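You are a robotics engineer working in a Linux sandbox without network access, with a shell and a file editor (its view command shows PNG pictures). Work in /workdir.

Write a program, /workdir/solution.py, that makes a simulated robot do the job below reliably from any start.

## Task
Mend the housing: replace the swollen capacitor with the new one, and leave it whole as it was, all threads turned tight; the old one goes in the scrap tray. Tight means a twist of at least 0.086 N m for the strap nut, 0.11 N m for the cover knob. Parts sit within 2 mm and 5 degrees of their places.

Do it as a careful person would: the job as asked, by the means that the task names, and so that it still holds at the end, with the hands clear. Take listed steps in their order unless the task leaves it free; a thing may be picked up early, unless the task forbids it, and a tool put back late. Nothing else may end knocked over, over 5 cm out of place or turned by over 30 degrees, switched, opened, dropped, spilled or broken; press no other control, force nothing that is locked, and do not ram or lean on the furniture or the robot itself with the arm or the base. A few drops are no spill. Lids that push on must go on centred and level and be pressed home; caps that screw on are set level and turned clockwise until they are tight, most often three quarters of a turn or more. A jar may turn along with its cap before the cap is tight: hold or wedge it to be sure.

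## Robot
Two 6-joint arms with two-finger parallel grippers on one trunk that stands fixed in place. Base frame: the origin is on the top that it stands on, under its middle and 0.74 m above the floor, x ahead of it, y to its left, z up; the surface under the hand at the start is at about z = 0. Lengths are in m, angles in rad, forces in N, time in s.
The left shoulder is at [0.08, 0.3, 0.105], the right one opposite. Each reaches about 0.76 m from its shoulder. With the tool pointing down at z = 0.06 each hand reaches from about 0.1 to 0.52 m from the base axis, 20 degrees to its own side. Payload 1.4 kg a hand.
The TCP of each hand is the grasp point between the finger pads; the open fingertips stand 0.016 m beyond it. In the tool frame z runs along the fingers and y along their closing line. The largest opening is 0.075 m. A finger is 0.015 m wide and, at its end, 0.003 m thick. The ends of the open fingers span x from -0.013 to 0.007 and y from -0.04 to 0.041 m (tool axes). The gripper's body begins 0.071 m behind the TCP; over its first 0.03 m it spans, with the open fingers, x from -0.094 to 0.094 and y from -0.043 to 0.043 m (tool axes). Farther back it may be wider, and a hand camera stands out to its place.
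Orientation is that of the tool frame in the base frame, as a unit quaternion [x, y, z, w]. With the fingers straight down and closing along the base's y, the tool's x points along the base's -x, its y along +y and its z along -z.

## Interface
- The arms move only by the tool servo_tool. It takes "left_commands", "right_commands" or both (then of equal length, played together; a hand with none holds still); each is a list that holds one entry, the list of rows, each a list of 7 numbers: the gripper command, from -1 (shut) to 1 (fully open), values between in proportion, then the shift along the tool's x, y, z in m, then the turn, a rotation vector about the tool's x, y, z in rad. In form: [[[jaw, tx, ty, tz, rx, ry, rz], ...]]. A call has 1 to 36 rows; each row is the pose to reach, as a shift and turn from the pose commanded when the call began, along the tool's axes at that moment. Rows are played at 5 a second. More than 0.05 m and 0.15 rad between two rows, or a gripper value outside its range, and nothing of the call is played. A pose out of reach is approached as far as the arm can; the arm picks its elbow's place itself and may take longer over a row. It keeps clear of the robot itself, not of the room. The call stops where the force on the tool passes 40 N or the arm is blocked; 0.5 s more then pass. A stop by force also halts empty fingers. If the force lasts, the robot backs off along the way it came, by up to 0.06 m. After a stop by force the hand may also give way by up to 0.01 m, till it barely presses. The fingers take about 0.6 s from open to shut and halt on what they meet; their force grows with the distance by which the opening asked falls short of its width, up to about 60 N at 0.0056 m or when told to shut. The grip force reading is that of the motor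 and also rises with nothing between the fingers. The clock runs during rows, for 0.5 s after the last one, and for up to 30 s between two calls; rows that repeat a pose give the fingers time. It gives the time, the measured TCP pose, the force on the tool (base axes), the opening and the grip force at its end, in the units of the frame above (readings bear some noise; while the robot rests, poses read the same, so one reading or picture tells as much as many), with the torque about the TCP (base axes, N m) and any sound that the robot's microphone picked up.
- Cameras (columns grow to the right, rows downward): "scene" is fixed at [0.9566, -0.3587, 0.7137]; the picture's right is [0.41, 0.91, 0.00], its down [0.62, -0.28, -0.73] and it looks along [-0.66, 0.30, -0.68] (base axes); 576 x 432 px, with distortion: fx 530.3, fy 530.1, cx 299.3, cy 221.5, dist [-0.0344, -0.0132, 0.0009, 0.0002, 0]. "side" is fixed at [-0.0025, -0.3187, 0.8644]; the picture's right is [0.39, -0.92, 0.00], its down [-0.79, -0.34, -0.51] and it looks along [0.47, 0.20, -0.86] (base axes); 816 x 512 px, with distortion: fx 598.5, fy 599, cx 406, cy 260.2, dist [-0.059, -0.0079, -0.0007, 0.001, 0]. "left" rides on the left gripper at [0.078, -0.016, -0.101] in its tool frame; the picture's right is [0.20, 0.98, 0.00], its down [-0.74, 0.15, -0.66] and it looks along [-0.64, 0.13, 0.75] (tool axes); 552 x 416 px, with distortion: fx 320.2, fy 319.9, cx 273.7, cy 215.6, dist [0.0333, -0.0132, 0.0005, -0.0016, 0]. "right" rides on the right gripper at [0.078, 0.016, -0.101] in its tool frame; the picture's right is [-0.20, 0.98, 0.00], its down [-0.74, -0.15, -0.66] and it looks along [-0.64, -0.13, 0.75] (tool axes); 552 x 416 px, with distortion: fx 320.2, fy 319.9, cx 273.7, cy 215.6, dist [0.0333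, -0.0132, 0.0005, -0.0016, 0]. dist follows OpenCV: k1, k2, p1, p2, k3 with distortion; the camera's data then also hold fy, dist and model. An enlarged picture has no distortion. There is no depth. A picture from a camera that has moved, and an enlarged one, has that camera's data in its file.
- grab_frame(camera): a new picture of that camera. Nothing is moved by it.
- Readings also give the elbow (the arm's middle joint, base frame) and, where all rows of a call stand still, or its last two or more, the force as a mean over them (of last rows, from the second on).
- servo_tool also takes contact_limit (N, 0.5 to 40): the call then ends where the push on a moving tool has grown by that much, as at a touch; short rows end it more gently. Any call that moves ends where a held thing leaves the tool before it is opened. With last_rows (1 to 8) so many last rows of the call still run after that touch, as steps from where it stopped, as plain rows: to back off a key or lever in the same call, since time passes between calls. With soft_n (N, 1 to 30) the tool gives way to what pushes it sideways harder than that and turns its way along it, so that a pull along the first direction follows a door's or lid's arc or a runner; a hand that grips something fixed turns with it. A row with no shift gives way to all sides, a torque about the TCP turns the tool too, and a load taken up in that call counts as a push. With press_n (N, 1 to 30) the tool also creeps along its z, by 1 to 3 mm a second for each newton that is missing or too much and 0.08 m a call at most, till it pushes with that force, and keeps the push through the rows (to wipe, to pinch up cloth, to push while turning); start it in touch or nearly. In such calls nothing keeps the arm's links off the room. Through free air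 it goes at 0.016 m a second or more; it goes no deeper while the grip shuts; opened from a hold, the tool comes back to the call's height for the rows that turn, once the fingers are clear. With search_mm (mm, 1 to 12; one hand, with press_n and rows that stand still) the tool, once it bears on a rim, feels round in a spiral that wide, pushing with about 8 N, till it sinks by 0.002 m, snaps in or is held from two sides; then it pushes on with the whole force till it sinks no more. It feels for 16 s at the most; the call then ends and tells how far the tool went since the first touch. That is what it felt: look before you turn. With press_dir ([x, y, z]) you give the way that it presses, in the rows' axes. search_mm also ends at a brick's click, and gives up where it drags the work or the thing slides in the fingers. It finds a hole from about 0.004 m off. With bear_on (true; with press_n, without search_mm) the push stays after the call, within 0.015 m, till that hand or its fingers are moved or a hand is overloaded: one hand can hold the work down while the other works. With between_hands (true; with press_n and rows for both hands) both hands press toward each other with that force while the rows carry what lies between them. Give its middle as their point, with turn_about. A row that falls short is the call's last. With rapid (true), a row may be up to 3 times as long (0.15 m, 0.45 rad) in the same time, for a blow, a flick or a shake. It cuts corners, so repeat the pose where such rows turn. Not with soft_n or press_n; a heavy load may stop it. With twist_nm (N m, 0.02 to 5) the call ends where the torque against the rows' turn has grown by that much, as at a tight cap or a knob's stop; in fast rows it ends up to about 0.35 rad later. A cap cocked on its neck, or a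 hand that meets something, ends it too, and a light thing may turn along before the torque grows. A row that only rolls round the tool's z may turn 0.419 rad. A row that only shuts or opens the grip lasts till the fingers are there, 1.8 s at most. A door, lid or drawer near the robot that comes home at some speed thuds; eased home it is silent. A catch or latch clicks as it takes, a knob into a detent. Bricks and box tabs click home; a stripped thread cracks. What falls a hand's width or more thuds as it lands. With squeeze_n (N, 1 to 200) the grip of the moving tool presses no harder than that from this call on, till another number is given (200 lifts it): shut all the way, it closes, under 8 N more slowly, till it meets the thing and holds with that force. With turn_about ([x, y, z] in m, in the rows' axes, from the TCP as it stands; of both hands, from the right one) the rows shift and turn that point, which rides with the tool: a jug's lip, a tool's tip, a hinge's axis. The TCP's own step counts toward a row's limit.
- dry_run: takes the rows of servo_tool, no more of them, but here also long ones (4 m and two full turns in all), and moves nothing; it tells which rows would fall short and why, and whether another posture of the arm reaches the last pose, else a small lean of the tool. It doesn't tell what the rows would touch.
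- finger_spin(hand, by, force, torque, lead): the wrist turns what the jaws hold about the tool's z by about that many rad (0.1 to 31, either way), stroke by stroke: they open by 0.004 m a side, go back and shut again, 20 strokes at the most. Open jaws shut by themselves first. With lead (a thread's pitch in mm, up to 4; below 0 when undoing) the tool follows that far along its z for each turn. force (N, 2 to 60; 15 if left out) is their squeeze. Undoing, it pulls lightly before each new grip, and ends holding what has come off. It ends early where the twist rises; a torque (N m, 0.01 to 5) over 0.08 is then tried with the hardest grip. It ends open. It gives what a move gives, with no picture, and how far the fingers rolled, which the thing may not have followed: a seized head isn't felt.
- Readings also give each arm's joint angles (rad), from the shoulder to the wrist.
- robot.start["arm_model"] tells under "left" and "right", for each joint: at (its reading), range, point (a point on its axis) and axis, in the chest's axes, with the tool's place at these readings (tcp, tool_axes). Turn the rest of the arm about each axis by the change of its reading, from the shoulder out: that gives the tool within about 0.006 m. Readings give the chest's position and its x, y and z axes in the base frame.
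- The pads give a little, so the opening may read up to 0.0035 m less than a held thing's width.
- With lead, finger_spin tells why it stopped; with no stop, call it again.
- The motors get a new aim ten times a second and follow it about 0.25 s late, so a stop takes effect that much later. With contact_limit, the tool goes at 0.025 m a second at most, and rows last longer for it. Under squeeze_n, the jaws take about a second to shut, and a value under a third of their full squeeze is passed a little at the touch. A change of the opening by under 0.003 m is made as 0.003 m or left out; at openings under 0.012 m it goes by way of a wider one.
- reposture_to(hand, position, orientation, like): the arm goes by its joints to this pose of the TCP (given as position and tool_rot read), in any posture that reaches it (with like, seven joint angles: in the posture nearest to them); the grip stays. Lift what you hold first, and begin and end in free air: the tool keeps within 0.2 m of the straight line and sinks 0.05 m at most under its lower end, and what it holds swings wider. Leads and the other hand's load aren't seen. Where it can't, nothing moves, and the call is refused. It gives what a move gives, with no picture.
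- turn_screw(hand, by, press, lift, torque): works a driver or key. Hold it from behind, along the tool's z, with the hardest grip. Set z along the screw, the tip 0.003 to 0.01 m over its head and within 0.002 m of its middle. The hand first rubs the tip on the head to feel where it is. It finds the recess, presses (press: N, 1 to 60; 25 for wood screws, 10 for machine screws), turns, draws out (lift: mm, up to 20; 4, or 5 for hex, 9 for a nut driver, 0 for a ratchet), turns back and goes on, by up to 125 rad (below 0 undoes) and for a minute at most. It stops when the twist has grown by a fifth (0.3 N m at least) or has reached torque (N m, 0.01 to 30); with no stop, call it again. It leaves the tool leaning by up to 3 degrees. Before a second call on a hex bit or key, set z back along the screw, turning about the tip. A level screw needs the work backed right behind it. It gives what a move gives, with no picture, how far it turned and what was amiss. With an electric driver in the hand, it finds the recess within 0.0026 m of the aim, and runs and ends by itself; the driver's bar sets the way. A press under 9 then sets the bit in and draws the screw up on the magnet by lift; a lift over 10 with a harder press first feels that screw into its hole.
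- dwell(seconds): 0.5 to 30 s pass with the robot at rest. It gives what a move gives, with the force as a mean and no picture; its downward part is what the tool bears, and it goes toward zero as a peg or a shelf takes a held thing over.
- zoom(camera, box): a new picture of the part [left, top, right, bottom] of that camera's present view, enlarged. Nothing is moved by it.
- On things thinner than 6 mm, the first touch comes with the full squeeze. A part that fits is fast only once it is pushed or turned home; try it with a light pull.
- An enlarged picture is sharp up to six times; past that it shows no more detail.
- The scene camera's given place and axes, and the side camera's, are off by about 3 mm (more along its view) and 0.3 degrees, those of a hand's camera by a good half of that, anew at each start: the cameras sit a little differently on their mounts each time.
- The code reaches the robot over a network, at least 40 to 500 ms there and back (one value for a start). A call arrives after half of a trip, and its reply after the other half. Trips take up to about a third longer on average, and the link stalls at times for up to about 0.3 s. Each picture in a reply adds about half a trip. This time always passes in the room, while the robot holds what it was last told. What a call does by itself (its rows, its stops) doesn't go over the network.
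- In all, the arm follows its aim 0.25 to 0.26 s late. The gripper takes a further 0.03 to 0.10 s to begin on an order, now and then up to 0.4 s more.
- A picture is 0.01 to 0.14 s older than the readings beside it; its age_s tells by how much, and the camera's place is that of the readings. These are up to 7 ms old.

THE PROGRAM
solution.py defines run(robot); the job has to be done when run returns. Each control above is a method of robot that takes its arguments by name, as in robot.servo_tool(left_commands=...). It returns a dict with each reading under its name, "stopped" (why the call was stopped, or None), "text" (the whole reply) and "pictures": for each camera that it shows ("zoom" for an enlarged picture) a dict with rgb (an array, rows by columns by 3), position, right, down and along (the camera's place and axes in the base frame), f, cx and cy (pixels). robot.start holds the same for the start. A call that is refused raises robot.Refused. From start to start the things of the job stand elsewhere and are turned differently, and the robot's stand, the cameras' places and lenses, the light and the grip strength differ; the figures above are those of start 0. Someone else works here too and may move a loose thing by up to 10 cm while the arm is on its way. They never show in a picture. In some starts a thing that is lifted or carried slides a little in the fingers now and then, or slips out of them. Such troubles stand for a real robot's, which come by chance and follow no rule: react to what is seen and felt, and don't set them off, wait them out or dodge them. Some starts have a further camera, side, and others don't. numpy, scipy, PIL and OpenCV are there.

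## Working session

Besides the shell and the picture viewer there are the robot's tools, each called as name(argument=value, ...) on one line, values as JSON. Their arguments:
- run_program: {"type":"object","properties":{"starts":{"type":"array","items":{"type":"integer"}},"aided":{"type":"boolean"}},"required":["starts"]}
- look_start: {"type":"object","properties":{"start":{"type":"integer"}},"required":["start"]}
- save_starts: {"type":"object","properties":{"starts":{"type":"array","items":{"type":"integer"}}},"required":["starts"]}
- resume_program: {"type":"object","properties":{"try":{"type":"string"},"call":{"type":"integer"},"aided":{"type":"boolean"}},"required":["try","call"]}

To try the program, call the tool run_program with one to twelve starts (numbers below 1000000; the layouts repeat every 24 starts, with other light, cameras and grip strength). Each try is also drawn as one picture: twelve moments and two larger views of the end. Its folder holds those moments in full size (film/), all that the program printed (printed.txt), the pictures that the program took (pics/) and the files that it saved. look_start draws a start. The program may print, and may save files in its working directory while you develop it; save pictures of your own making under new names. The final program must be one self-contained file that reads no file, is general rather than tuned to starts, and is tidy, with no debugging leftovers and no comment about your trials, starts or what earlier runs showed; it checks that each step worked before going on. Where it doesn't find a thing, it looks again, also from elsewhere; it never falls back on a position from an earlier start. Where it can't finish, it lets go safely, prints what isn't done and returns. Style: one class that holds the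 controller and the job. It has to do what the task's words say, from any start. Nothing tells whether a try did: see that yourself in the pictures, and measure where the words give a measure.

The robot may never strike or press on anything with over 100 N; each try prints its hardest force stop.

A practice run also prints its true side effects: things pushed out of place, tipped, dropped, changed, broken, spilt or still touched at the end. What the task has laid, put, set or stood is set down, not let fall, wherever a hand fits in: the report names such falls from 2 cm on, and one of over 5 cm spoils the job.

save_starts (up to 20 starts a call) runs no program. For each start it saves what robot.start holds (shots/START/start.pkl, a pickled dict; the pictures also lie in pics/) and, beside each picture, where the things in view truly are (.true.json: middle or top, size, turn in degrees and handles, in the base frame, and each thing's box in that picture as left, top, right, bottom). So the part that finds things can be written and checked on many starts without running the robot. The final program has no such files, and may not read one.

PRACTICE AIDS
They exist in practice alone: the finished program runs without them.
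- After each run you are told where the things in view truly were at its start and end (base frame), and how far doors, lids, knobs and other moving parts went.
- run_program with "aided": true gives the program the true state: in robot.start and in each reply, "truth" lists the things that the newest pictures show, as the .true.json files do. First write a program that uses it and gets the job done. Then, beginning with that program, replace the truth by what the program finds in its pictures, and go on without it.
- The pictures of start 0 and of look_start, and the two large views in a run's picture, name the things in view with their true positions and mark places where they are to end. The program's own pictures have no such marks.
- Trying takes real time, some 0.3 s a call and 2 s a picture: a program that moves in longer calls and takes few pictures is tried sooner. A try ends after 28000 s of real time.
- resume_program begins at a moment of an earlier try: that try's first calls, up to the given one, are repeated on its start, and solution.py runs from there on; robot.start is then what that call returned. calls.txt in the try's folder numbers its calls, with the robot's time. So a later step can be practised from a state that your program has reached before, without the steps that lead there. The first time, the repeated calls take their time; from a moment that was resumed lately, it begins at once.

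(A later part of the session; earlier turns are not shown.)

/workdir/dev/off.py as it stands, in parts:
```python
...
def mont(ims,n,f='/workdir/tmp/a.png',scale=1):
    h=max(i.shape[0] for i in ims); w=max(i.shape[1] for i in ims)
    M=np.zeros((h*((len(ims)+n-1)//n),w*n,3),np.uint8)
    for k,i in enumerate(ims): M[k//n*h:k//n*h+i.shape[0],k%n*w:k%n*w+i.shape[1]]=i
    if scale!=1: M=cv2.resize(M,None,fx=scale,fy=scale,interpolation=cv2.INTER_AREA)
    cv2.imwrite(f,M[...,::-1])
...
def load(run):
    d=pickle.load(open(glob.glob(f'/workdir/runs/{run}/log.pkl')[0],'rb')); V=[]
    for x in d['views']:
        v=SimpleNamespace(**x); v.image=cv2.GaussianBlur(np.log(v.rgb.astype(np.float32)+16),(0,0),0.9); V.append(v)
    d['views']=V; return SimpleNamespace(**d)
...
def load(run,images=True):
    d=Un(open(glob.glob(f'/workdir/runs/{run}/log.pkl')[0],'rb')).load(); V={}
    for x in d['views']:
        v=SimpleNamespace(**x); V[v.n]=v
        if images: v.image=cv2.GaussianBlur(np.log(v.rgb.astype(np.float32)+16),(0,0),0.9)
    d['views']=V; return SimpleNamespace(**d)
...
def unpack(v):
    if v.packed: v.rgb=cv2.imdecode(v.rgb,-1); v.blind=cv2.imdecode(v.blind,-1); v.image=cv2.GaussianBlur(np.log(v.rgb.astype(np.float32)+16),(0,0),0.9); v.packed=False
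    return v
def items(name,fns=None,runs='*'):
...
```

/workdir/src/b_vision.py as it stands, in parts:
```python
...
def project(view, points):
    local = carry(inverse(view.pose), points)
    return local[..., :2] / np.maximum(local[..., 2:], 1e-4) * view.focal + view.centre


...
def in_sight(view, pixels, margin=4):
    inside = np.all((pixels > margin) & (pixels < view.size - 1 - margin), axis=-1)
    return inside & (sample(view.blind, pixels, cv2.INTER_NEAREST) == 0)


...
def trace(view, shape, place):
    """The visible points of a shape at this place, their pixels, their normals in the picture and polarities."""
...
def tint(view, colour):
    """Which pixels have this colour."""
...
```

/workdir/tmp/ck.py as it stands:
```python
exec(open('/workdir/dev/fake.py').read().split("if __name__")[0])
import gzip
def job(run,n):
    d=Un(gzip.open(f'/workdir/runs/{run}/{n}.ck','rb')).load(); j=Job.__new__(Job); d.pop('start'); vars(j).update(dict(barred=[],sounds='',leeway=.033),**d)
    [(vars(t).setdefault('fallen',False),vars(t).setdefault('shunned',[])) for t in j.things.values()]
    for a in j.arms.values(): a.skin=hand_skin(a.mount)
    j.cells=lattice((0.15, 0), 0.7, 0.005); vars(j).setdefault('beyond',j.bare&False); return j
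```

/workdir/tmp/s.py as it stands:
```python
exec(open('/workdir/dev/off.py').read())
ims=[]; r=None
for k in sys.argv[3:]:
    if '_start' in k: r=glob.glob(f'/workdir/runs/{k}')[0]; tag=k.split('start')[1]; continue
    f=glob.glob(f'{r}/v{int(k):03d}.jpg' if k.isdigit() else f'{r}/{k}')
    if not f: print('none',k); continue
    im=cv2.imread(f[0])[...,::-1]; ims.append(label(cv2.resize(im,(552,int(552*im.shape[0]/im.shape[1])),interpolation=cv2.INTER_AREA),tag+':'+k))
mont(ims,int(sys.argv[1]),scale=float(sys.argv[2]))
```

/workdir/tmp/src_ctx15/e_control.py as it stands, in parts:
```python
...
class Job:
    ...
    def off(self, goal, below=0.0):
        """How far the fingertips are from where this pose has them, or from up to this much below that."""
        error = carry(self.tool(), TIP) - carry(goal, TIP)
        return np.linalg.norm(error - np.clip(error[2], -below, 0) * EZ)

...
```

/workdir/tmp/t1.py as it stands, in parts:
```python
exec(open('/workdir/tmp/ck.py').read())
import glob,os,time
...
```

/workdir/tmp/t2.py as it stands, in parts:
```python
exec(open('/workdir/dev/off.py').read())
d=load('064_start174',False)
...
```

```bash
cd /workdir; grep -A75 "DROP.*old" runs/065_start184/trace.txt | cut -c1-165
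```

```text
286 592  DROP approach old capacitor [158.7 -68.  117.9]
288 596   locate_tray raised tray d[0. 0. 0.] r[0. 0. 0.] err[-2.  4.  0.]
288 596 !! Mishap the old capacitor slipped out of the fingers @ scrap>locate_tray>look_down>approach>play>set_jaw>play>play>command>command
289 597   check_seat  old capacitor d[0. 0. 0.] r[0. 0. 0.] err[14. 38. -5.] tilt 0/180
294 602   make_out None old capacitor d[0. 0. 0.] r[0. 0. 0.] sup 0.45 n120 v44 err[14. 38. -5.] tilt 0/180
298 610   make_out -> 0.68 old capacitor d[ 58.8 -38.2  -7.9] r[  5.3 -13.6  35.5] sup 0.87 n102 v47 err[ 69.  -3. -13.] tilt 14/180
299 610   make_out None old capacitor d[0. 0. 0.] r[0. 0. 0.] sup 0.00 n0 v48 err[14. 38. -5.] tilt 0/180
306 622   make_out None old capacitor d[0. 0. 0.] r[0. 0. 0.] sup 0.56 n138 v51 err[14. 38. -5.] tilt 0/180
310 627   make_out -> 0.66 old capacitor d[-42.9 -71.5   9. ] r[ -11.3    6.5 -169. ] sup 0.66 n102 v54 err[-26. -35.   4.] tilt 9/180
313 635   make_out None old capacitor d[0. 0. 0.] r[0. 0. 0.] sup 0.63 n138 v56 err[14. 38. -5.] tilt 0/180
313 635   locate  old capacitor d[ 58.8 -38.2  -7.9] r[  5.3 -13.6  35.5] err[ 69.  -3. -13.] tilt 14/180
313 635 !! Mishap the old capacitor lies where the hand cannot take it @ scrap>first_grip
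315 668   check_seat  old capacitor d[0. 0. 0.] r[0. 0. 0.] err[ 69.  -3. -13.] tilt 14/180
319 670   make_out -> 0.70 old capacitor d[-2.4 -2.   5.3] r[-1.8  2.4 -0.7] sup 0.90 n102 v59 err[67. -5. -7.] tilt 11/180
323 678   make_out -> 0.70 old capacitor d[128.4 -48.1  45.5] r[110.6  66.8 -85.8] sup 0.70 n134 v62 err[188. -62.  13.] tilt 96/180
326 686   make_out None old capacitor d[0. 0. 0.] r[0. 0. 0.] sup 0.39 n133 v64 err[ 69.  -3. -13.] tilt 14/180
333 694   make_out None old capacitor d[0. 0. 0.] r[0. 0. 0.] sup 0.60 n128 v67 err[ 69.  -3. -13.] tilt 14/180
336 699   make_out None old capacitor d[0. 0. 0.] r[0. 0. 0.] sup 0.45 n121 v69 err[ 69.  -3. -13.] tilt 14/180
339 704   make_out None old capacitor d[0. 0. 0.] r[0. 0. 0.] sup 0.51 n90 v71 err[ 69.  -3. -13.] tilt 14/180
339 704   locate  old capacitor d[128.4 -48.1  45.5] r[ 35.7 -76.4  22.9] err[188. -62.  13.] tilt 96/180
342 712   sight  old capacitor d[ 23.8 -32.2  -1.4] r[  31.4    5.7 -103.5] sup 0.68 n128 v72 err[216. -65.  14.] tilt 88/180
342 712 !! Mishap the old capacitor lies otherwise than it seemed @ scrap>pick
344 718   check_seat  old capacitor d[0. 0. 0.] r[0. 0. 0.] err[216. -65.  14.] tilt 88/180
347 720   make_out None old capacitor d[0. 0. 0.] r[0. 0. 0.] sup 0.59 n102 v74 err[216. -65.  14.] tilt 88/180
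350 726   make_out None old capacitor d[0. 0. 0.] r[0. 0. 0.] sup 0.65 n107 v76 err[216. -65.  14.] tilt 88/180
353 733   make_out None old capacitor d[0. 0. 0.] r[0. 0. 0.] sup 0.76 n138 v78 err[216. -65.  14.] tilt 88/180
360 744   make_out None old capacitor d[0. 0. 0.] r[0. 0. 0.] sup 0.67 n102 v81 err[216. -65.  14.] tilt 88/180
363 752   make_out None old capacitor d[0. 0. 0.] r[0. 0. 0.] sup 0.51 n119 v83 err[216. -65.  14.] tilt 88/180
366 761   make_out None old capacitor d[0. 0. 0.] r[0. 0. 0.] sup 0.63 n106 v85 err[216. -65.  14.] tilt 88/180
371 770   make_out None old capacitor d[0. 0. 0.] r[0. 0. 0.] sup 0.58 n124 v88 err[216. -65.  14.] tilt 88/180
374 775   make_out None old capacitor d[0. 0. 0.] r[0. 0. 0.] sup 0.59 n124 v90 err[216. -65.  14.] tilt 88/180
378 782   make_out -> 0.73 old capacitor d[-13.7  94.    0.9] r[153.   76.   23.3] sup 0.73 n114 v93 err[219.  -4.  16.] tilt 85/180
378 782   locate  old capacitor d[-13.7  94.    0.9] r[-23.3  -7.6 173.6] err[219.  -4.  16.] tilt 85/180
381 796   sight  old capacitor d[ 3.3 -6.9 -0.8] r[-1.9 -0.4  2.1] sup 0.75 n66 v94 err[222. -10.  15.] tilt 84/180
383 800   sight  old capacitor d[0.9 1.3 2.8] r[-3.3 -1.2 -4.6] sup 0.75 n83 v95 err[222.  -9.  19.] tilt 80/180
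390 810  grasp old capacitor lean 1 r 354 elbow 1.64 tip [-0.4  0.5 24.7] [ -3.  100.   -0.2]
391 812    MISS gap 0.0/20.0
393 815 !! Mishap the fingers missed the old capacitor @ scrap>pick>grasp>grasp>missed>missed
395 817   check_seat  old capacitor d[0. 0. 0.] r[0. 0. 0.] err[222.  -9.  19.] tilt 80/180
400 823   make_out None old capacitor d[0. 0. 0.] r[0. 0. 0.] sup 0.65 n102 v98 err[222.  -9.  19.] tilt 80/180
401 823   make_out None old capacitor d[0. 0. 0.] r[0. 0. 0.] sup 0.43 n138 v99 err[222.  -9.  19.] tilt 80/180
404 830   make_out None old capacitor d[0. 0. 0.] r[0. 0. 0.] sup 0.57 n109 v101 err[222.  -9.  19.] tilt 80/180
411 839   make_out None old capacitor d[0. 0. 0.] r[0. 0. 0.] sup 0.57 n125 v104 err[222.  -9.  19.] tilt 80/180
414 844   make_out None old capacitor d[0. 0. 0.] r[0. 0. 0.] sup 0.39 n123 v106 err[222.  -9.  19.] tilt 80/180
415 844   make_out None old capacitor d[0. 0. 0.] r[0. 0. 0.] sup 0.41 n91 v107 err[222.  -9.  19.] tilt 80/180
420 853   make_out None old capacitor d[0. 0. 0.] r[0. 0. 0.] sup 0.42 n118 v110 err[222.  -9.  19.] tilt 80/180
423 858   make_out None old capacitor d[0. 0. 0.] r[0. 0. 0.] sup 0.66 n92 v112 err[222.  -9.  19.] tilt 80/180
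426 862   make_out None old capacitor d[0. 0. 0.] r[0. 0. 0.] sup 0.46 n109 v114 err[222.  -9.  19.] tilt 80/180
433 870   make_out None old capacitor d[0. 0. 0.] r[0. 0. 0.] sup 0.45 n112 v117 err[222.  -9.  19.] tilt 80/180
436 875   make_out None old capacitor d[0. 0. 0.] r[0. 0. 0.] sup 0.60 n127 v119 err[222.  -9.  19.] tilt 80/180
439 880   make_out None old capacitor d[0. 0. 0.] r[0. 0. 0.] sup 0.56 n150 v121 err[222.  -9.  19.] tilt 80/180
446 890   make_out None old capacitor d[0. 0. 0.] r[0. 0. 0.] sup 0.71 n99 v124 err[222.  -9.  19.] tilt 80/180
449 894   make_out None old capacitor d[0. 0. 0.] r[0. 0. 0.] sup 0.57 n102 v126 err[222.  -9.  19.] tilt 80/180
452 901   make_out None old capacitor d[0. 0. 0.] r[0. 0. 0.] sup 0.49 n138 v128 err[222.  -9.  19.] tilt 80/180
459 914   make_out None old capacitor d[0. 0. 0.] r[0. 0. 0.] sup 0.60 n95 v131 err[222.  -9.  19.] tilt 80/180
462 918   make_out None old capacitor d[0. 0. 0.] r[0. 0. 0.] sup 0.56 n102 v133 err[222.  -9.  19.] tilt 80/180
465 922   make_out None old capacitor d[0. 0. 0.] r[0. 0. 0.] sup 0.60 n102 v135 err[222.  -9.  19.] tilt 80/180
470 929   make_out None old capacitor d[0. 0. 0.] r[0. 0. 0.] sup 0.38 n102 v138 err[222.  -9.  19.] tilt 80/180
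474 933   make_out -> 0.68 old capacitor d[  0.8   6.1 -39. ] r[-74.7 -32.   -4.4] sup 0.68 n102 v141 err[215.  14.  -4.] tilt 5/180
474 933   locate  old capacitor d[  0.8   6.1 -39. ] r[-75.  -27.9  -1.1] err[216.  14.  -4.] tilt 0/180
477 945   sight False old capacitor d[0. 0. 0.] r[0. 0. 0.] sup 0.63 n91 v142 err[216.  14.  -4.] tilt 0/180
477 945 !! Mishap the old capacitor is not where it was @ scrap>pick
479 950   check_seat  old capacitor d[0. 0. 0.] r[0. 0. 0.] err[216.  14.  -4.] tilt 0/180
482 955   make_out None old capacitor d[0. 0. 0.] r[0. 0. 0.] sup 0.62 n63 v144 err[216.  14.  -4.] tilt 0/180
486 960   make_out -> 0.71 old capacitor d[ 26.  -40.7  30.9] r[-57.1  24.  -77.7] sup 0.64 n109 v147 err[256. -21.  18.] tilt 57/180
490 967   make_out -> 0.69 old capacitor d[ 54.7 -29.8  36.3] r[-47.1 -35.4   3.9] sup 0.51 n120 v150 err[261.  -4.  23.] tilt 59/180
497 977   make_out None old capacitor d[0. 0. 0.] r[0. 0. 0.] sup 0.54 n107 v153 err[216.  14.  -4.] tilt 0/180
500 982   make_out None old capacitor d[0. 0. 0.] r[0. 0. 0.] sup 0.62 n110 v155 err[216.  14.  -4.] tilt 0/180
500 982   locate  old capacitor d[ 26.  -40.7  30.9] r[-57.1  24.  -77.7] err[256. -21.  18.] tilt 57/180
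503 989   sight  old capacitor d[ 10.1 -10.3  -3.1] r[ 1.3 -2.4 -1.6] sup 0.66 n92 v156 err[266. -32.  16.] tilt 54/180
505 993   sight False old capacitor d[0. 0. 0.] r[0. 0. 0.] sup 0.53 n105 v157 err[266. -32.  16.] tilt 54/180
505 993 !! Mishap the old capacitor is not where it was @ scrap>pick
507 999   check_seat  old capacitor d[0. 0. 0.] r[0. 0. 0.] err[266. -32.  16.] tilt 54/180
512 1003   make_out None old capacitor d[0. 0. 0.] r[0. 0. 0.] sup 0.50 n102 v160 err[266. -32.  16.] tilt 54/180
515 1008   make_out None old capacitor d[0. 0. 0.] r[0. 0. 0.] sup 0.64 n138 v162 err[266. -32.  16.] tilt 54/180
518 1016   make_out None old capacitor d[0. 0. 0.] r[0. 0. 0.] sup 0.54 n102 v164 err[266. -32.  16.] tilt 54/180
```

```bash
cd /workdir && python3 tmp/s.py 4 0.6 065_start184 43 44 45 46 47 48 58 59 065_start185 $(grep -A12 "DROP.*old" runs/065_start185/trace.txt | grep -o " v[0-9]*" | tr -d v | head -4) 065_start191 $(grep -A12 "DROP.*old" runs/065_start191/trace.txt | grep -o " v[0-9]*" | tr -d v | head -4); grep -A12 "DROP.*old" runs/065_start185/trace.txt runs/065_start191/trace.txt | cut -c19-185
```

```text
none 43
none 45
none 46
none 58
trace.txt:359 646  DROP approach old capacitor [ 201.6 -129.5  119.3]
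trace.txt-361 649   locate_tray raised tray d[0. 0. 0.] r[0. 0. 0.] err[6. 5. 0.]
trace.txt-361 649 !! Mishap the old capacitor slipped out of the fingers @ scrap>locate_tray>look_down>approach>play>set_jaw>play>play>command>command
trace.txt-362 650   check_seat  old capacitor d[0. 0. 0.] r[0. 0. 0.] err[22. 19. -5.] tilt 0/180
trace.txt-367 654   make_out None old capacitor d[0. 0. 0.] r[0. 0. 0.] sup 0.50 n126 v57 err[22. 19. -5.] tilt 0/180
trace.txt-370 658   make_out None old capacitor d[0. 0. 0.] r[0. 0. 0.] sup 0.55 n102 v59 err[22. 19. -5.] tilt 0/180
trace.txt-373 662   make_out None old capacitor d[0. 0. 0.] r[0. 0. 0.] sup 0.49 n100 v61 err[22. 19. -5.] tilt 0/180
trace.txt-380 669   make_out None old capacitor d[0. 0. 0.] r[0. 0. 0.] sup 0.46 n119 v64 err[22. 19. -5.] tilt 0/180
trace.txt-383 673   make_out None old capacitor d[0. 0. 0.] r[0. 0. 0.] sup 0.51 n112 v66 err[22. 19. -5.] tilt 0/180
trace.txt-386 677   make_out None old capacitor d[0. 0. 0.] r[0. 0. 0.] sup 0.65 n119 v68 err[22. 19. -5.] tilt 0/180
trace.txt-391 683   make_out None old capacitor d[0. 0. 0.] r[0. 0. 0.] sup 0.50 n117 v71 err[22. 19. -5.] tilt 0/180
trace.txt-395 687   make_out -> 0.68 old capacitor d[187.6 -84.3  32.5] r[-47.7  23.3 156. ] sup 0.64 n102 v74 err[201. -59.  24.] tilt 37/180
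trace.txt-395 687   locate  old capacitor d[187.6 -84.3  32.5] r[-16.4 -33.6 -15.5] err[201. -59.  24.] tilt 37/180
```

View /workdir/tmp/a.png

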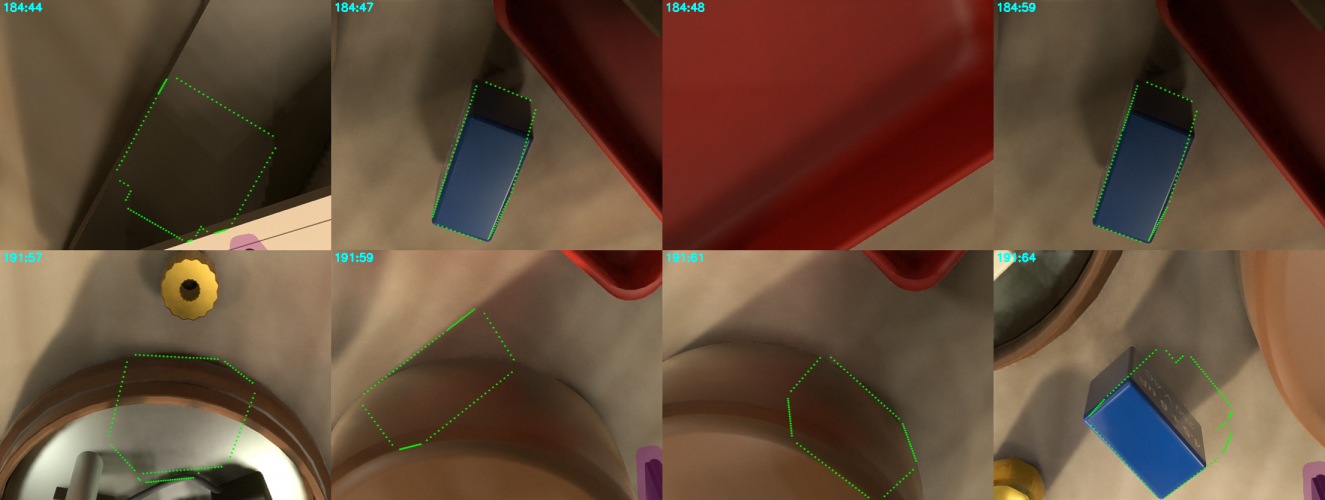

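```bash
cd /workdir && cat > tmp/t3.py <<'E'
exec(open('/workdir/dev/off.py').read())
ims=[]
for run,n in (('065_start184',43),('065_start185',None),('065_start191',56)):
    d=load(run,False)
    if n is None: 
        import re; t=open(f'runs/{run}/trace.txt').read(); n=int(re.search(r' v(\d+)',t[t.index('DROP approach old'):] if 'DROP approach old' in t else t[t.index('old capacitor slipped'):]).group(1))-1
    v=unpack(d.views[n]); m=tint(v,'soot'); T=[t for k,t in v.truth.items() if 'swollen' in k][0]; u=project(v,np.array(T['centre'])).astype(int); print(run,n,T['centre'],u,v.tones[u[1]-8:u[1]+9:4,u[0]-8:u[0]+9:4].reshape(-1,3).mean(0))
    ims+=[v.rgb,(np.dstack([m]*3)*255*(v.blind==0)[...,None]).astype(np.uint8)]
mont(ims[::2]+ims[1::2],3,scale=.8)
E
python3 tmp/t3.py
```

```text
065_start184 43 [0.143, -0.108, 0.023] [ 81 289] [ 0.11 -0.08 -1.44]
065_start185 62 [0.1, -0.102, 0.014] [264  97] [ 0.    0.04 -0.76]
065_start191 56 [0.178, -0.149, 0.023] [ 493 -106] [-0.07  0.07 -0.69]
```

View /workdir/tmp/a.png

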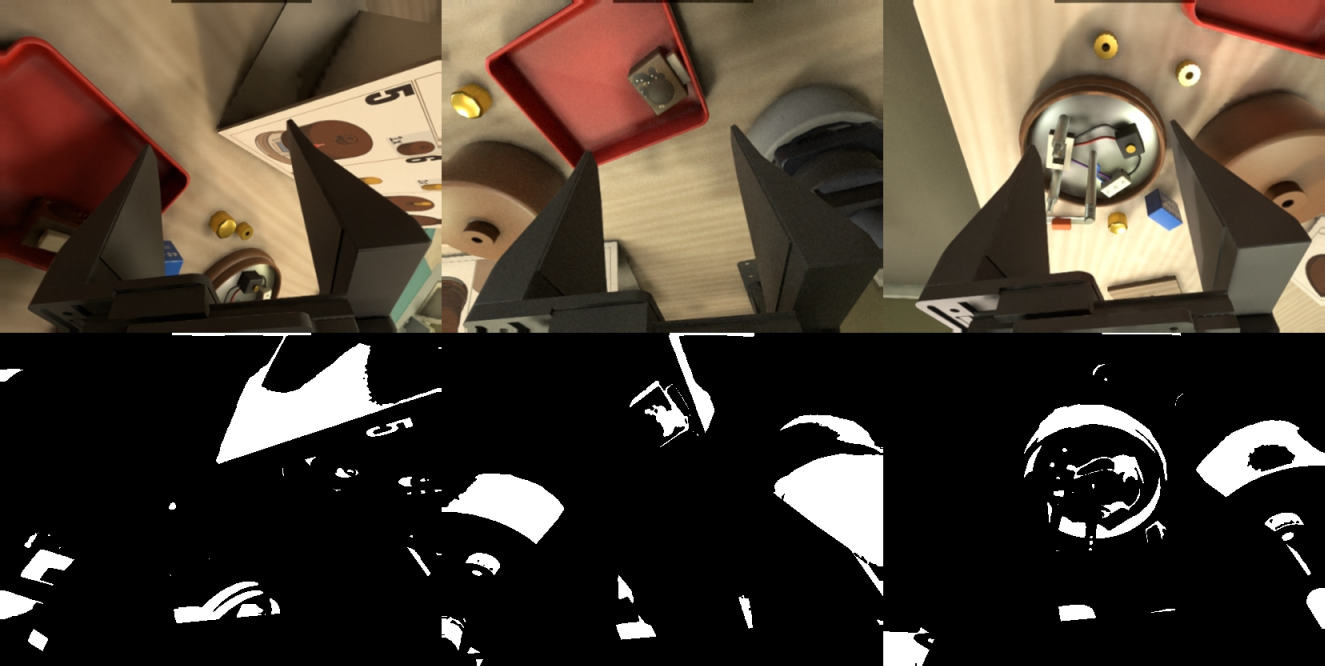

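```bash
cd /workdir && grep -A42 "DROP" runs/065_start188/trace.txt | cut -c1-175 | head -60; echo; grep -A50 "STEP 11" runs/065_start194/trace.txt | cut -c1-165
```

```text
131 282  DROP approach cover [219.8  61.4 187.5]
133 285 !! Mishap the cover slipped out of the fingers @ take_off>park>set_down>approach>play>set_jaw>play>play>command>command
136 288   sight  cover d[ 3.3 -5.   7.5] r[-4.3 -4.1  0.2] sup 0.93 n279 v24 err[4. 1. 0.] tilt 6/6
136 288   check_seat  cover d[ 2.4 -0.8 23.5] r[-4.3 -4.1  0.4] err[4. 1. 0.] tilt 6/6
141 294   make_out None cover d[0. 0. 0.] r[0. 0. 0.] sup 0.42 n140 v27 err[4. 1. 0.] tilt 6/6
145 299   make_out -> 0.92 cover d[-1.3 -0.   0.4] r[ 0.1  0.1 -0.1] sup 0.92 n273 v30 err[2. 1. 1.] tilt 6/6
145 299   locate  cover d[ 1.1 -0.8 23.9] r[-4.2 -4.   0.4] err[2. 1. 1.] tilt 6/6
148 324   sight  cover d[ 2.2  1.  -1.1] r[0.5 0.4 0. ] sup 0.75 n214 v31 err[ 5.  2. -0.] tilt 5/6
150 326   sight  cover d[-0.5  0.1  0.2] r[ 0.3  0.4 -0. ] sup 0.89 n225 v32 err[ 5.  2. -0.] tilt 5/6
157 335  grasp cover lean 40 r 275 elbow 2.33 tip [-1.9  4.6 76.3] [83.  55.8 -1. ]
158 337    call stopped in row 1 (left hand): the held thing left the tool; the comman F [-0.3 -0.3 -0.4]
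158 337 !! Mishap a move was cut short: stopped in row 1 (left hand): the held thing left the tool; the comm @ take_off>stand_up>pick>grasp>grasp>set_jaw>play>play>command>com
162 372   sight  cover d[ 0.7 -0.9  0.8] r[-0.4 -0.6  0. ] sup 0.80 n222 v33 err[5. 1. 1.] tilt 5/5
164 374   sight  cover d[0.1 0.7 0.1] r[ 0.2 -0.   0. ] sup 0.85 n226 v34 err[5. 2. 1.] tilt 5/5
167 379  grasp cover lean 34 r 280 elbow 2.08 tip [ 2.   4.8 75.6] [ 97.9 -18.7  -8.1]
168 380    gap 25.2/28.0
170 382   sight_held  cover d[ 0.6  0.3 -0.3] r[ 0.   0.1 -0.2] sup 0.92 n188 v35
171 386  DROP approach cover [263.   54.5 253.3]
173 389    call None heard: thud, thud F [0.8 0.6 0.7]
173 389 !! Mishap the cover slipped out of the fingers @ take_off>stand_up>set_down>approach>play>set_jaw>play>play>command>command
174 391   check_seat  cover d[0. 0. 0.] r[0. 0. 0.] err[-49. 935. 740.] tilt 0/180
177 394   make_out None cover d[0. 0. 0.] r[0. 0. 0.] sup 0.45 n192 v37 err[-49. 935. 740.] tilt 0/180
182 400   make_out None cover d[0. 0. 0.] r[0. 0. 0.] sup 0.57 n229 v39 err[-49. 935. 740.] tilt 0/180
189 413   make_out None cover d[0. 0. 0.] r[0. 0. 0.] sup 0.36 n132 v41 err[-49. 935. 740.] tilt 0/180
194 421   make_out None cover d[0. 0. 0.] r[0. 0. 0.] sup 0.77 n195 v43 err[-49. 935. 740.] tilt 0/180
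199 429   make_out None cover d[0. 0. 0.] r[0. 0. 0.] sup 0.57 n302 v45 err[-49. 935. 740.] tilt 0/180
202 438   make_out None cover d[0. 0. 0.] r[0. 0. 0.] sup 0.50 n173 v47 err[-49. 935. 740.] tilt 0/180
205 443   make_out None cover d[0. 0. 0.] r[0. 0. 0.] sup 0.52 n288 v49 err[-49. 935. 740.] tilt 0/180
208 448   make_out None cover d[0. 0. 0.] r[0. 0. 0.] sup 0.30 n113 v51 err[-49. 935. 740.] tilt 0/180
211 454   make_out None cover d[0. 0. 0.] r[0. 0. 0.] sup 0.42 n226 v53 err[-49. 935. 740.] tilt 0/180
214 459   make_out None cover d[0. 0. 0.] r[0. 0. 0.] sup 0.53 n272 v55 err[-49. 935. 740.] tilt 0/180
217 464   make_out None cover d[0. 0. 0.] r[0. 0. 0.] sup 0.42 n132 v57 err[-49. 935. 740.] tilt 0/180
220 472   make_out None cover d[0. 0. 0.] r[0. 0. 0.] sup 0.32 n192 v59 err[-49. 935. 740.] tilt 0/180
220 472   locate raised cover d[0. 0. 0.] r[0. 0. 0.] err[-49. 935. 740.] tilt 0/180
220 472 !! Unfinished the cover cannot be found @ take_off>stand_up>locate
221 480 == END

349 659 == STEP 11 fit the new capacitor real 471
352 665   sight  new capacitor d[ 2.5  1.5 -1.3] r[0.  0.  0.3] sup 1.00 n102 v49 err[  3. -10.   0.]
354 667   sight  new capacitor d[ 1.1 -0.8  0.1] r[ 0.   0.  -0.1] sup 1.00 n102 v50 err[  4. -11.   0.]
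361 674  grasp new capacitor lean 6 r 388 elbow 1.66 tip [ 0.9 -0.4 30.5] [-100.    -0.1   -0.1]
362 675    gap 37.1/37.5
364 679  DROP approach new capacitor [ 390.3 -209.2  121.3]
366 682 !! Mishap the new capacitor slipped out of the fingers @ put_on>fit>seat>travel>approach>play>set_jaw>play>play>command>command
367 684   check_seat  new capacitor d[0. 0. 0.] r[0. 0. 0.] err[ 11.  -5. -12.] tilt 0/57
371 688   make_out -> 0.88 new capacitor d[ -2.4 -18.   21.3] r[-45.8  69.8 157.6] sup 0.88 n123 v53 err[  0. -10.   1.] tilt 56/57
371 688   locate  new capacitor d[ -2.4 -18.   21.3] r[-46.7 -30.6  -1.8] err[  0. -10.   1.] tilt 56/57
374 702   sight  new capacitor d[ 0.6 -0.1  0.2] r[-0.7 -0.4  0.1] sup 0.99 n121 v54 err[  0. -10.   1.] tilt 57/57
376 704   sight  new capacitor d[-0.1  0.1 -0.4] r[-0.3 -0.1 -0. ] sup 0.94 n121 v55 err[  0. -10.   0.] tilt 57/57
383 711  grasp new capacitor lean 0 r 327 elbow 1.84 tip [-1.   1.  24.6] [-86.6  26.8  42.2]
384 712    gap 40.6/37.5
386 714   sight_held  new capacitor d[ 2.9 -6.8  0.3] r[ -1.6  -2.  -15.6] sup 0.96 n115 v56
388 740   sight_held  new capacitor d[ 0.5  0.3 -0.6] r[1.4 0.1 1.2] sup 0.98 n114 v57
390 743   press 4 -> 4.8 off [1.9 0.1] F [-1.5 -0.8  4.6] <genexpr>
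390 743  release new capacitor table [230.2  86.9  14.1] tilt 80
394 747   sight  new capacitor d[2.4 0.8 0.8] r[  5.7 -10.    1.3] sup 0.94 n138 v58 err[6. 1. 5.] tilt 90/90
397 764   sight  new capacitor d[-3.1  1.  -0.7] r[-4.4  0.8  0.3] sup 1.00 n102 v59 err[3. 2. 5.] tilt 89/90
399 765   sight  new capacitor d[ 1.7 -1.2  0.5] r[ 0.2 -2.9 -0.2] sup 0.93 n102 v60 err[5. 1. 4.] tilt 92/90
406 772  grasp new capacitor lean 51 r 407 elbow 1.92 tip [-0.2 -1.7 22.1] [100.   -2.4  -0.2]
407 774    gap 37.2/37.5
409 776   sight_held  new capacitor d[0.1 0.  0.3] r[ 0.1  2.1 -0.6] sup 0.96 n53 v61
411 784   sight_held  new capacitor d[1.  0.2 0.6] r[ 0.   2.2 -0.4] sup 1.00 n55 v62
414 788   press 4 -> 3.7 off [ 2.5 -2.2] F [ 0.1 -4.4  3.2] <genexpr>
414 788  release new capacitor table [228.1  -2.4   3.7] tilt 0
418 792   sight  new capacitor d[-0.2 -1.   1. ] r[ 0.   0.  -0.1] sup 0.92 n102 v63 err[ 3. -2.  4.]
421 799   sight  new capacitor d[ 2.2  1.5 -1.2] r[0.  0.  0.1] sup 1.00 n102 v64 err[ 5. -1.  3.]
423 801   sight  new capacitor d[-0.4 -0.3 -0.7] r[0. 0. 0.] sup 1.00 n102 v65 err[ 5. -1.  2.]
430 808  grasp new capacitor lean 6 r 342 elbow 1.82 tip [ 0.9  0.4 30.4] [-100.     0.3   -0.3]
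431 810    gap 37.1/37.5
433 816  DROP approach new capacitor [ 251.  -117.7  111. ]
435 819 !! Mishap the new capacitor slipped out of the fingers @ put_on>fit>seat>travel>approach>play>set_jaw>play>play>command>command
436 821   check_seat  new capacitor d[0. 0. 0.] r[0. 0. 0.] err[ 3. 62. -1.] tilt 0/180
441 824   make_out -> 0.96 new capacitor d[ -4.2 -65.9  -7.2] r[  -1.2    0.8 -120.1] sup 0.96 n102 v68 err[-1. -4. -8.] tilt 1/180
441 824   locate  new capacitor d[ -4.2 -65.9  -7.2] r[ 0.   0.  59.9] err[-1. -4. -8.] tilt 0/180
444 831   sight  new capacitor d[-0.3 -0.   0.6] r[ 0.   0.  -0.1] sup 1.00 n102 v69 err[-1. -4. -7.] tilt 0/180
446 832   sight  new capacitor d[0.3 0.1 0.6] r[0. 0. 0.] sup 0.93 n102 v70 err[-1. -4. -6.] tilt 0/180
453 840  grasp new capacitor lean 6 r 215 elbow 2.29 tip [-0.4 -1.2 30.5] [-100.     0.3    0. ]
454 841    gap 37.1/37.5
458 847   sight_held  new capacitor d[ 2.4 -0.1 -1.4] r[-0.   4.8  0. ] sup 0.90 n65 v72
458 847   sight_housing  housing d[-0.  -0.1  0. ] r[0. 0. 0.] err[-0. -9. -1.] mis 1
463 854   press 7 -> 1.3 off [-1.8  0.9] F [0.5 0.1 8.9] plug_in
464 856   press 22 -> -0.3 off [-2.   0.8] F [-3.2  1.1 15.3] plug_in
465 859   press 30 -> -2.0 off [-2.1  1.2] F [-1.7  1.6 22.8] plug_in
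466 860   press -7 -> 6.5 off [-0.   0.7] F [-0.8  0.4 -1.4] plug_in
472 867   press 7 -> 0.5 off [-0.5  0.1] F [1.3 0.2 9.7] plug_in
473 869   press 22 -> -1.6 off [-1.1 -0.4] F [-0.3  0.8 17.5] plug_in
474 872   press 30 -> -2.4 off [-1.4 -0.5] F [-2.6  0.8 21.5] plug_in
475 873   press -7 -> 6.8 off [0.9 0.3] F [0.7 1.3 0.2] plug_in
```

View /workdir/runs/065_start188/film.png

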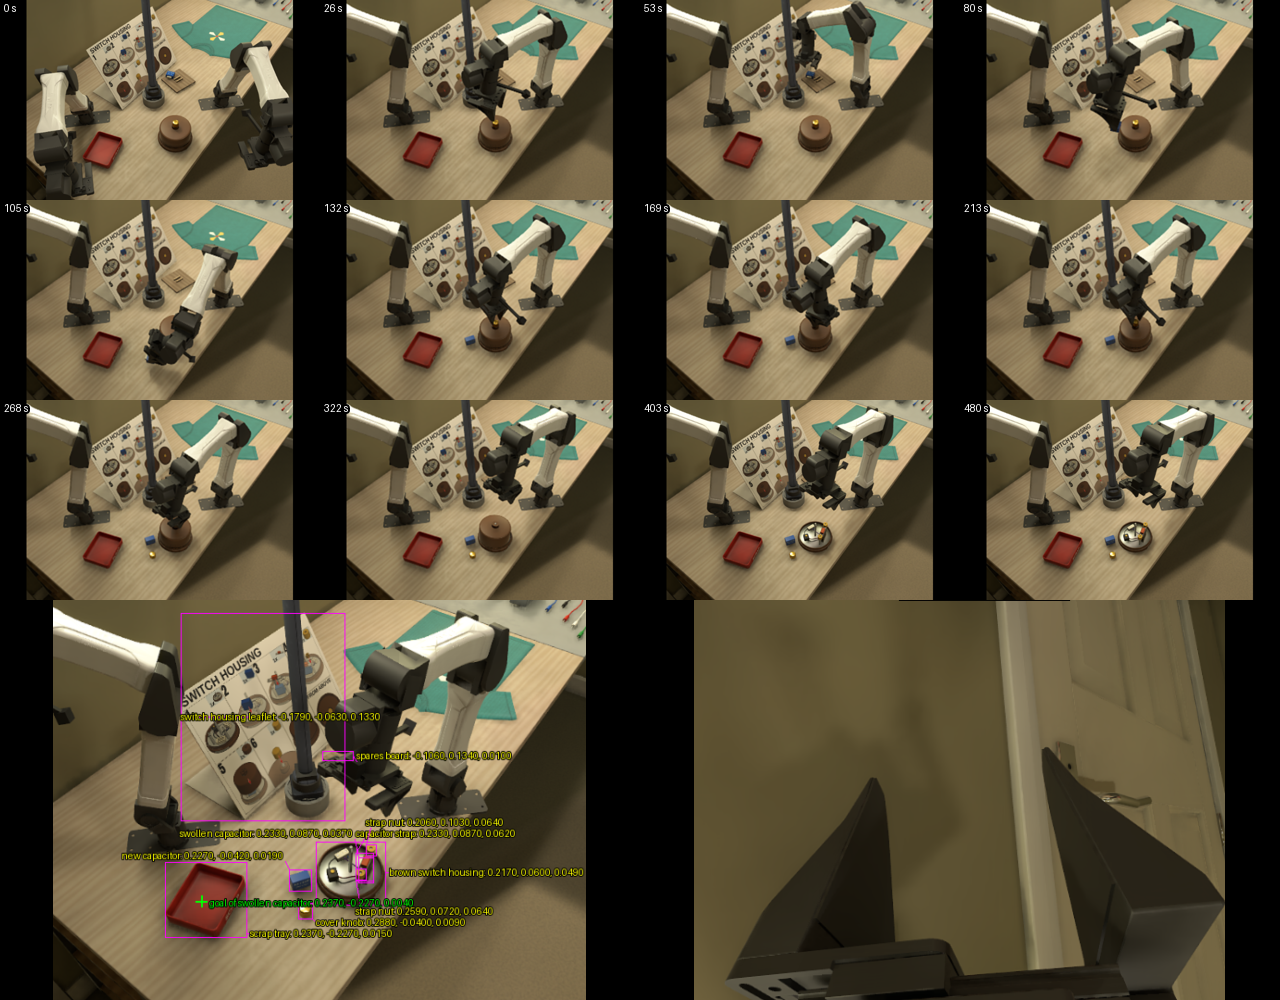

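```bash
cd /workdir && python3 tmp/s.py 4 0.6 065_start194 68 69 70 72 049_start102 13 22 25 38
```

```text
(no output)
```

View /workdir/tmp/a.png

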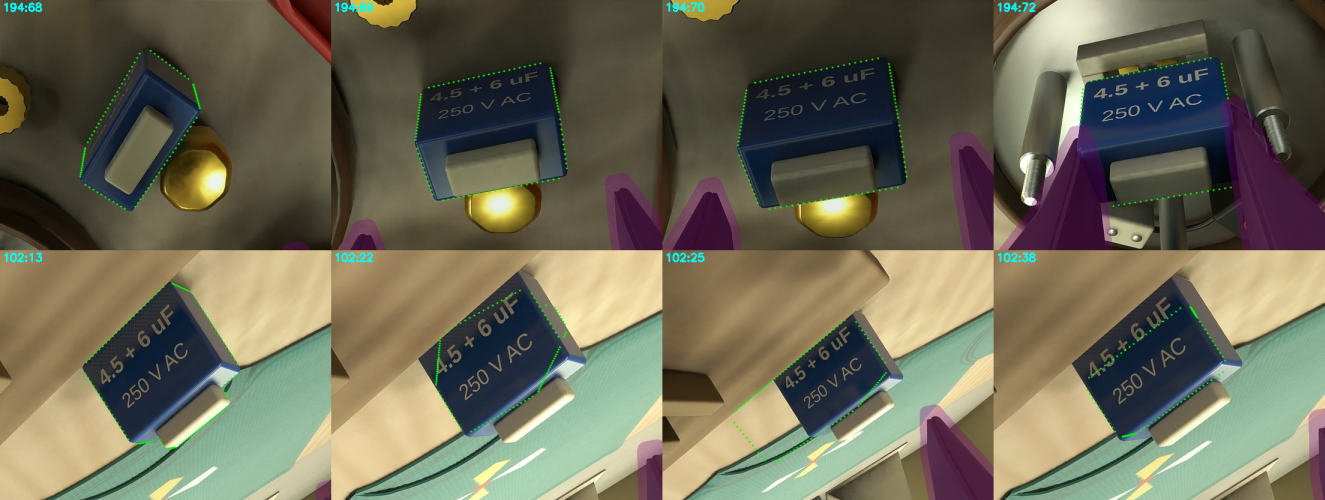

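```bash
cd /workdir && grep -l "DROP.*old\|old capacitor slipped" runs/*/trace.txt; cat > tmp/so.py <<'E'
exec(open('/workdir/tmp/ck.py').read())
import re,os
O=[]
for f in glob.glob('runs/0[4-9]*/trace.txt'):
    t=open(f).read()
    if 'old capacitor slipped' not in t: continue
    run=f.split('/')[1]; d=load(run,False); c0=int(re.search(r'(\d+) \d+ !! Mishap the old capacitor slipped',t).group(1))
    if not os.path.exists(f'runs/{run}/{100+c0}.ck'): continue
    m=re.search(r'(\d+) \d+  grasp old',t[t.index('old capacitor slipped'):]); c1=int(m.group(1)) if m else 9999
    k=0
    for v in d.views.values():
        if c0<v.call<c1 and v.focal[0]<400:
            T=[t for k_,t in v.truth.items() if 'swollen' in k_][0]; c=np.array(T['centre'])
            if c[2]>0.06: continue
            unpack(v); u=project(v,c)
            if in_sight(v,u[None],20)[0]:
                k+=1
                if k<=4: O.append((run,100+c0,v,c))
    print(run,c0,k)
pickle.dump(O,open('tmp/so.pkl','wb')); print(len(O))
E
python3 tmp/so.py
```

```text
runs/042_start16/trace.txt
runs/042_start4/trace.txt
runs/047_start1/trace.txt
runs/047_start11/trace.txt
runs/065_start184/trace.txt
runs/065_start185/trace.txt
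runs/065_start191/trace.txt
042_start4 289 3
042_start16 300 1
047_start1 336 23
047_start11 323 1
065_start185 392 4
065_start191 361 2
065_start184 288 8
19
```

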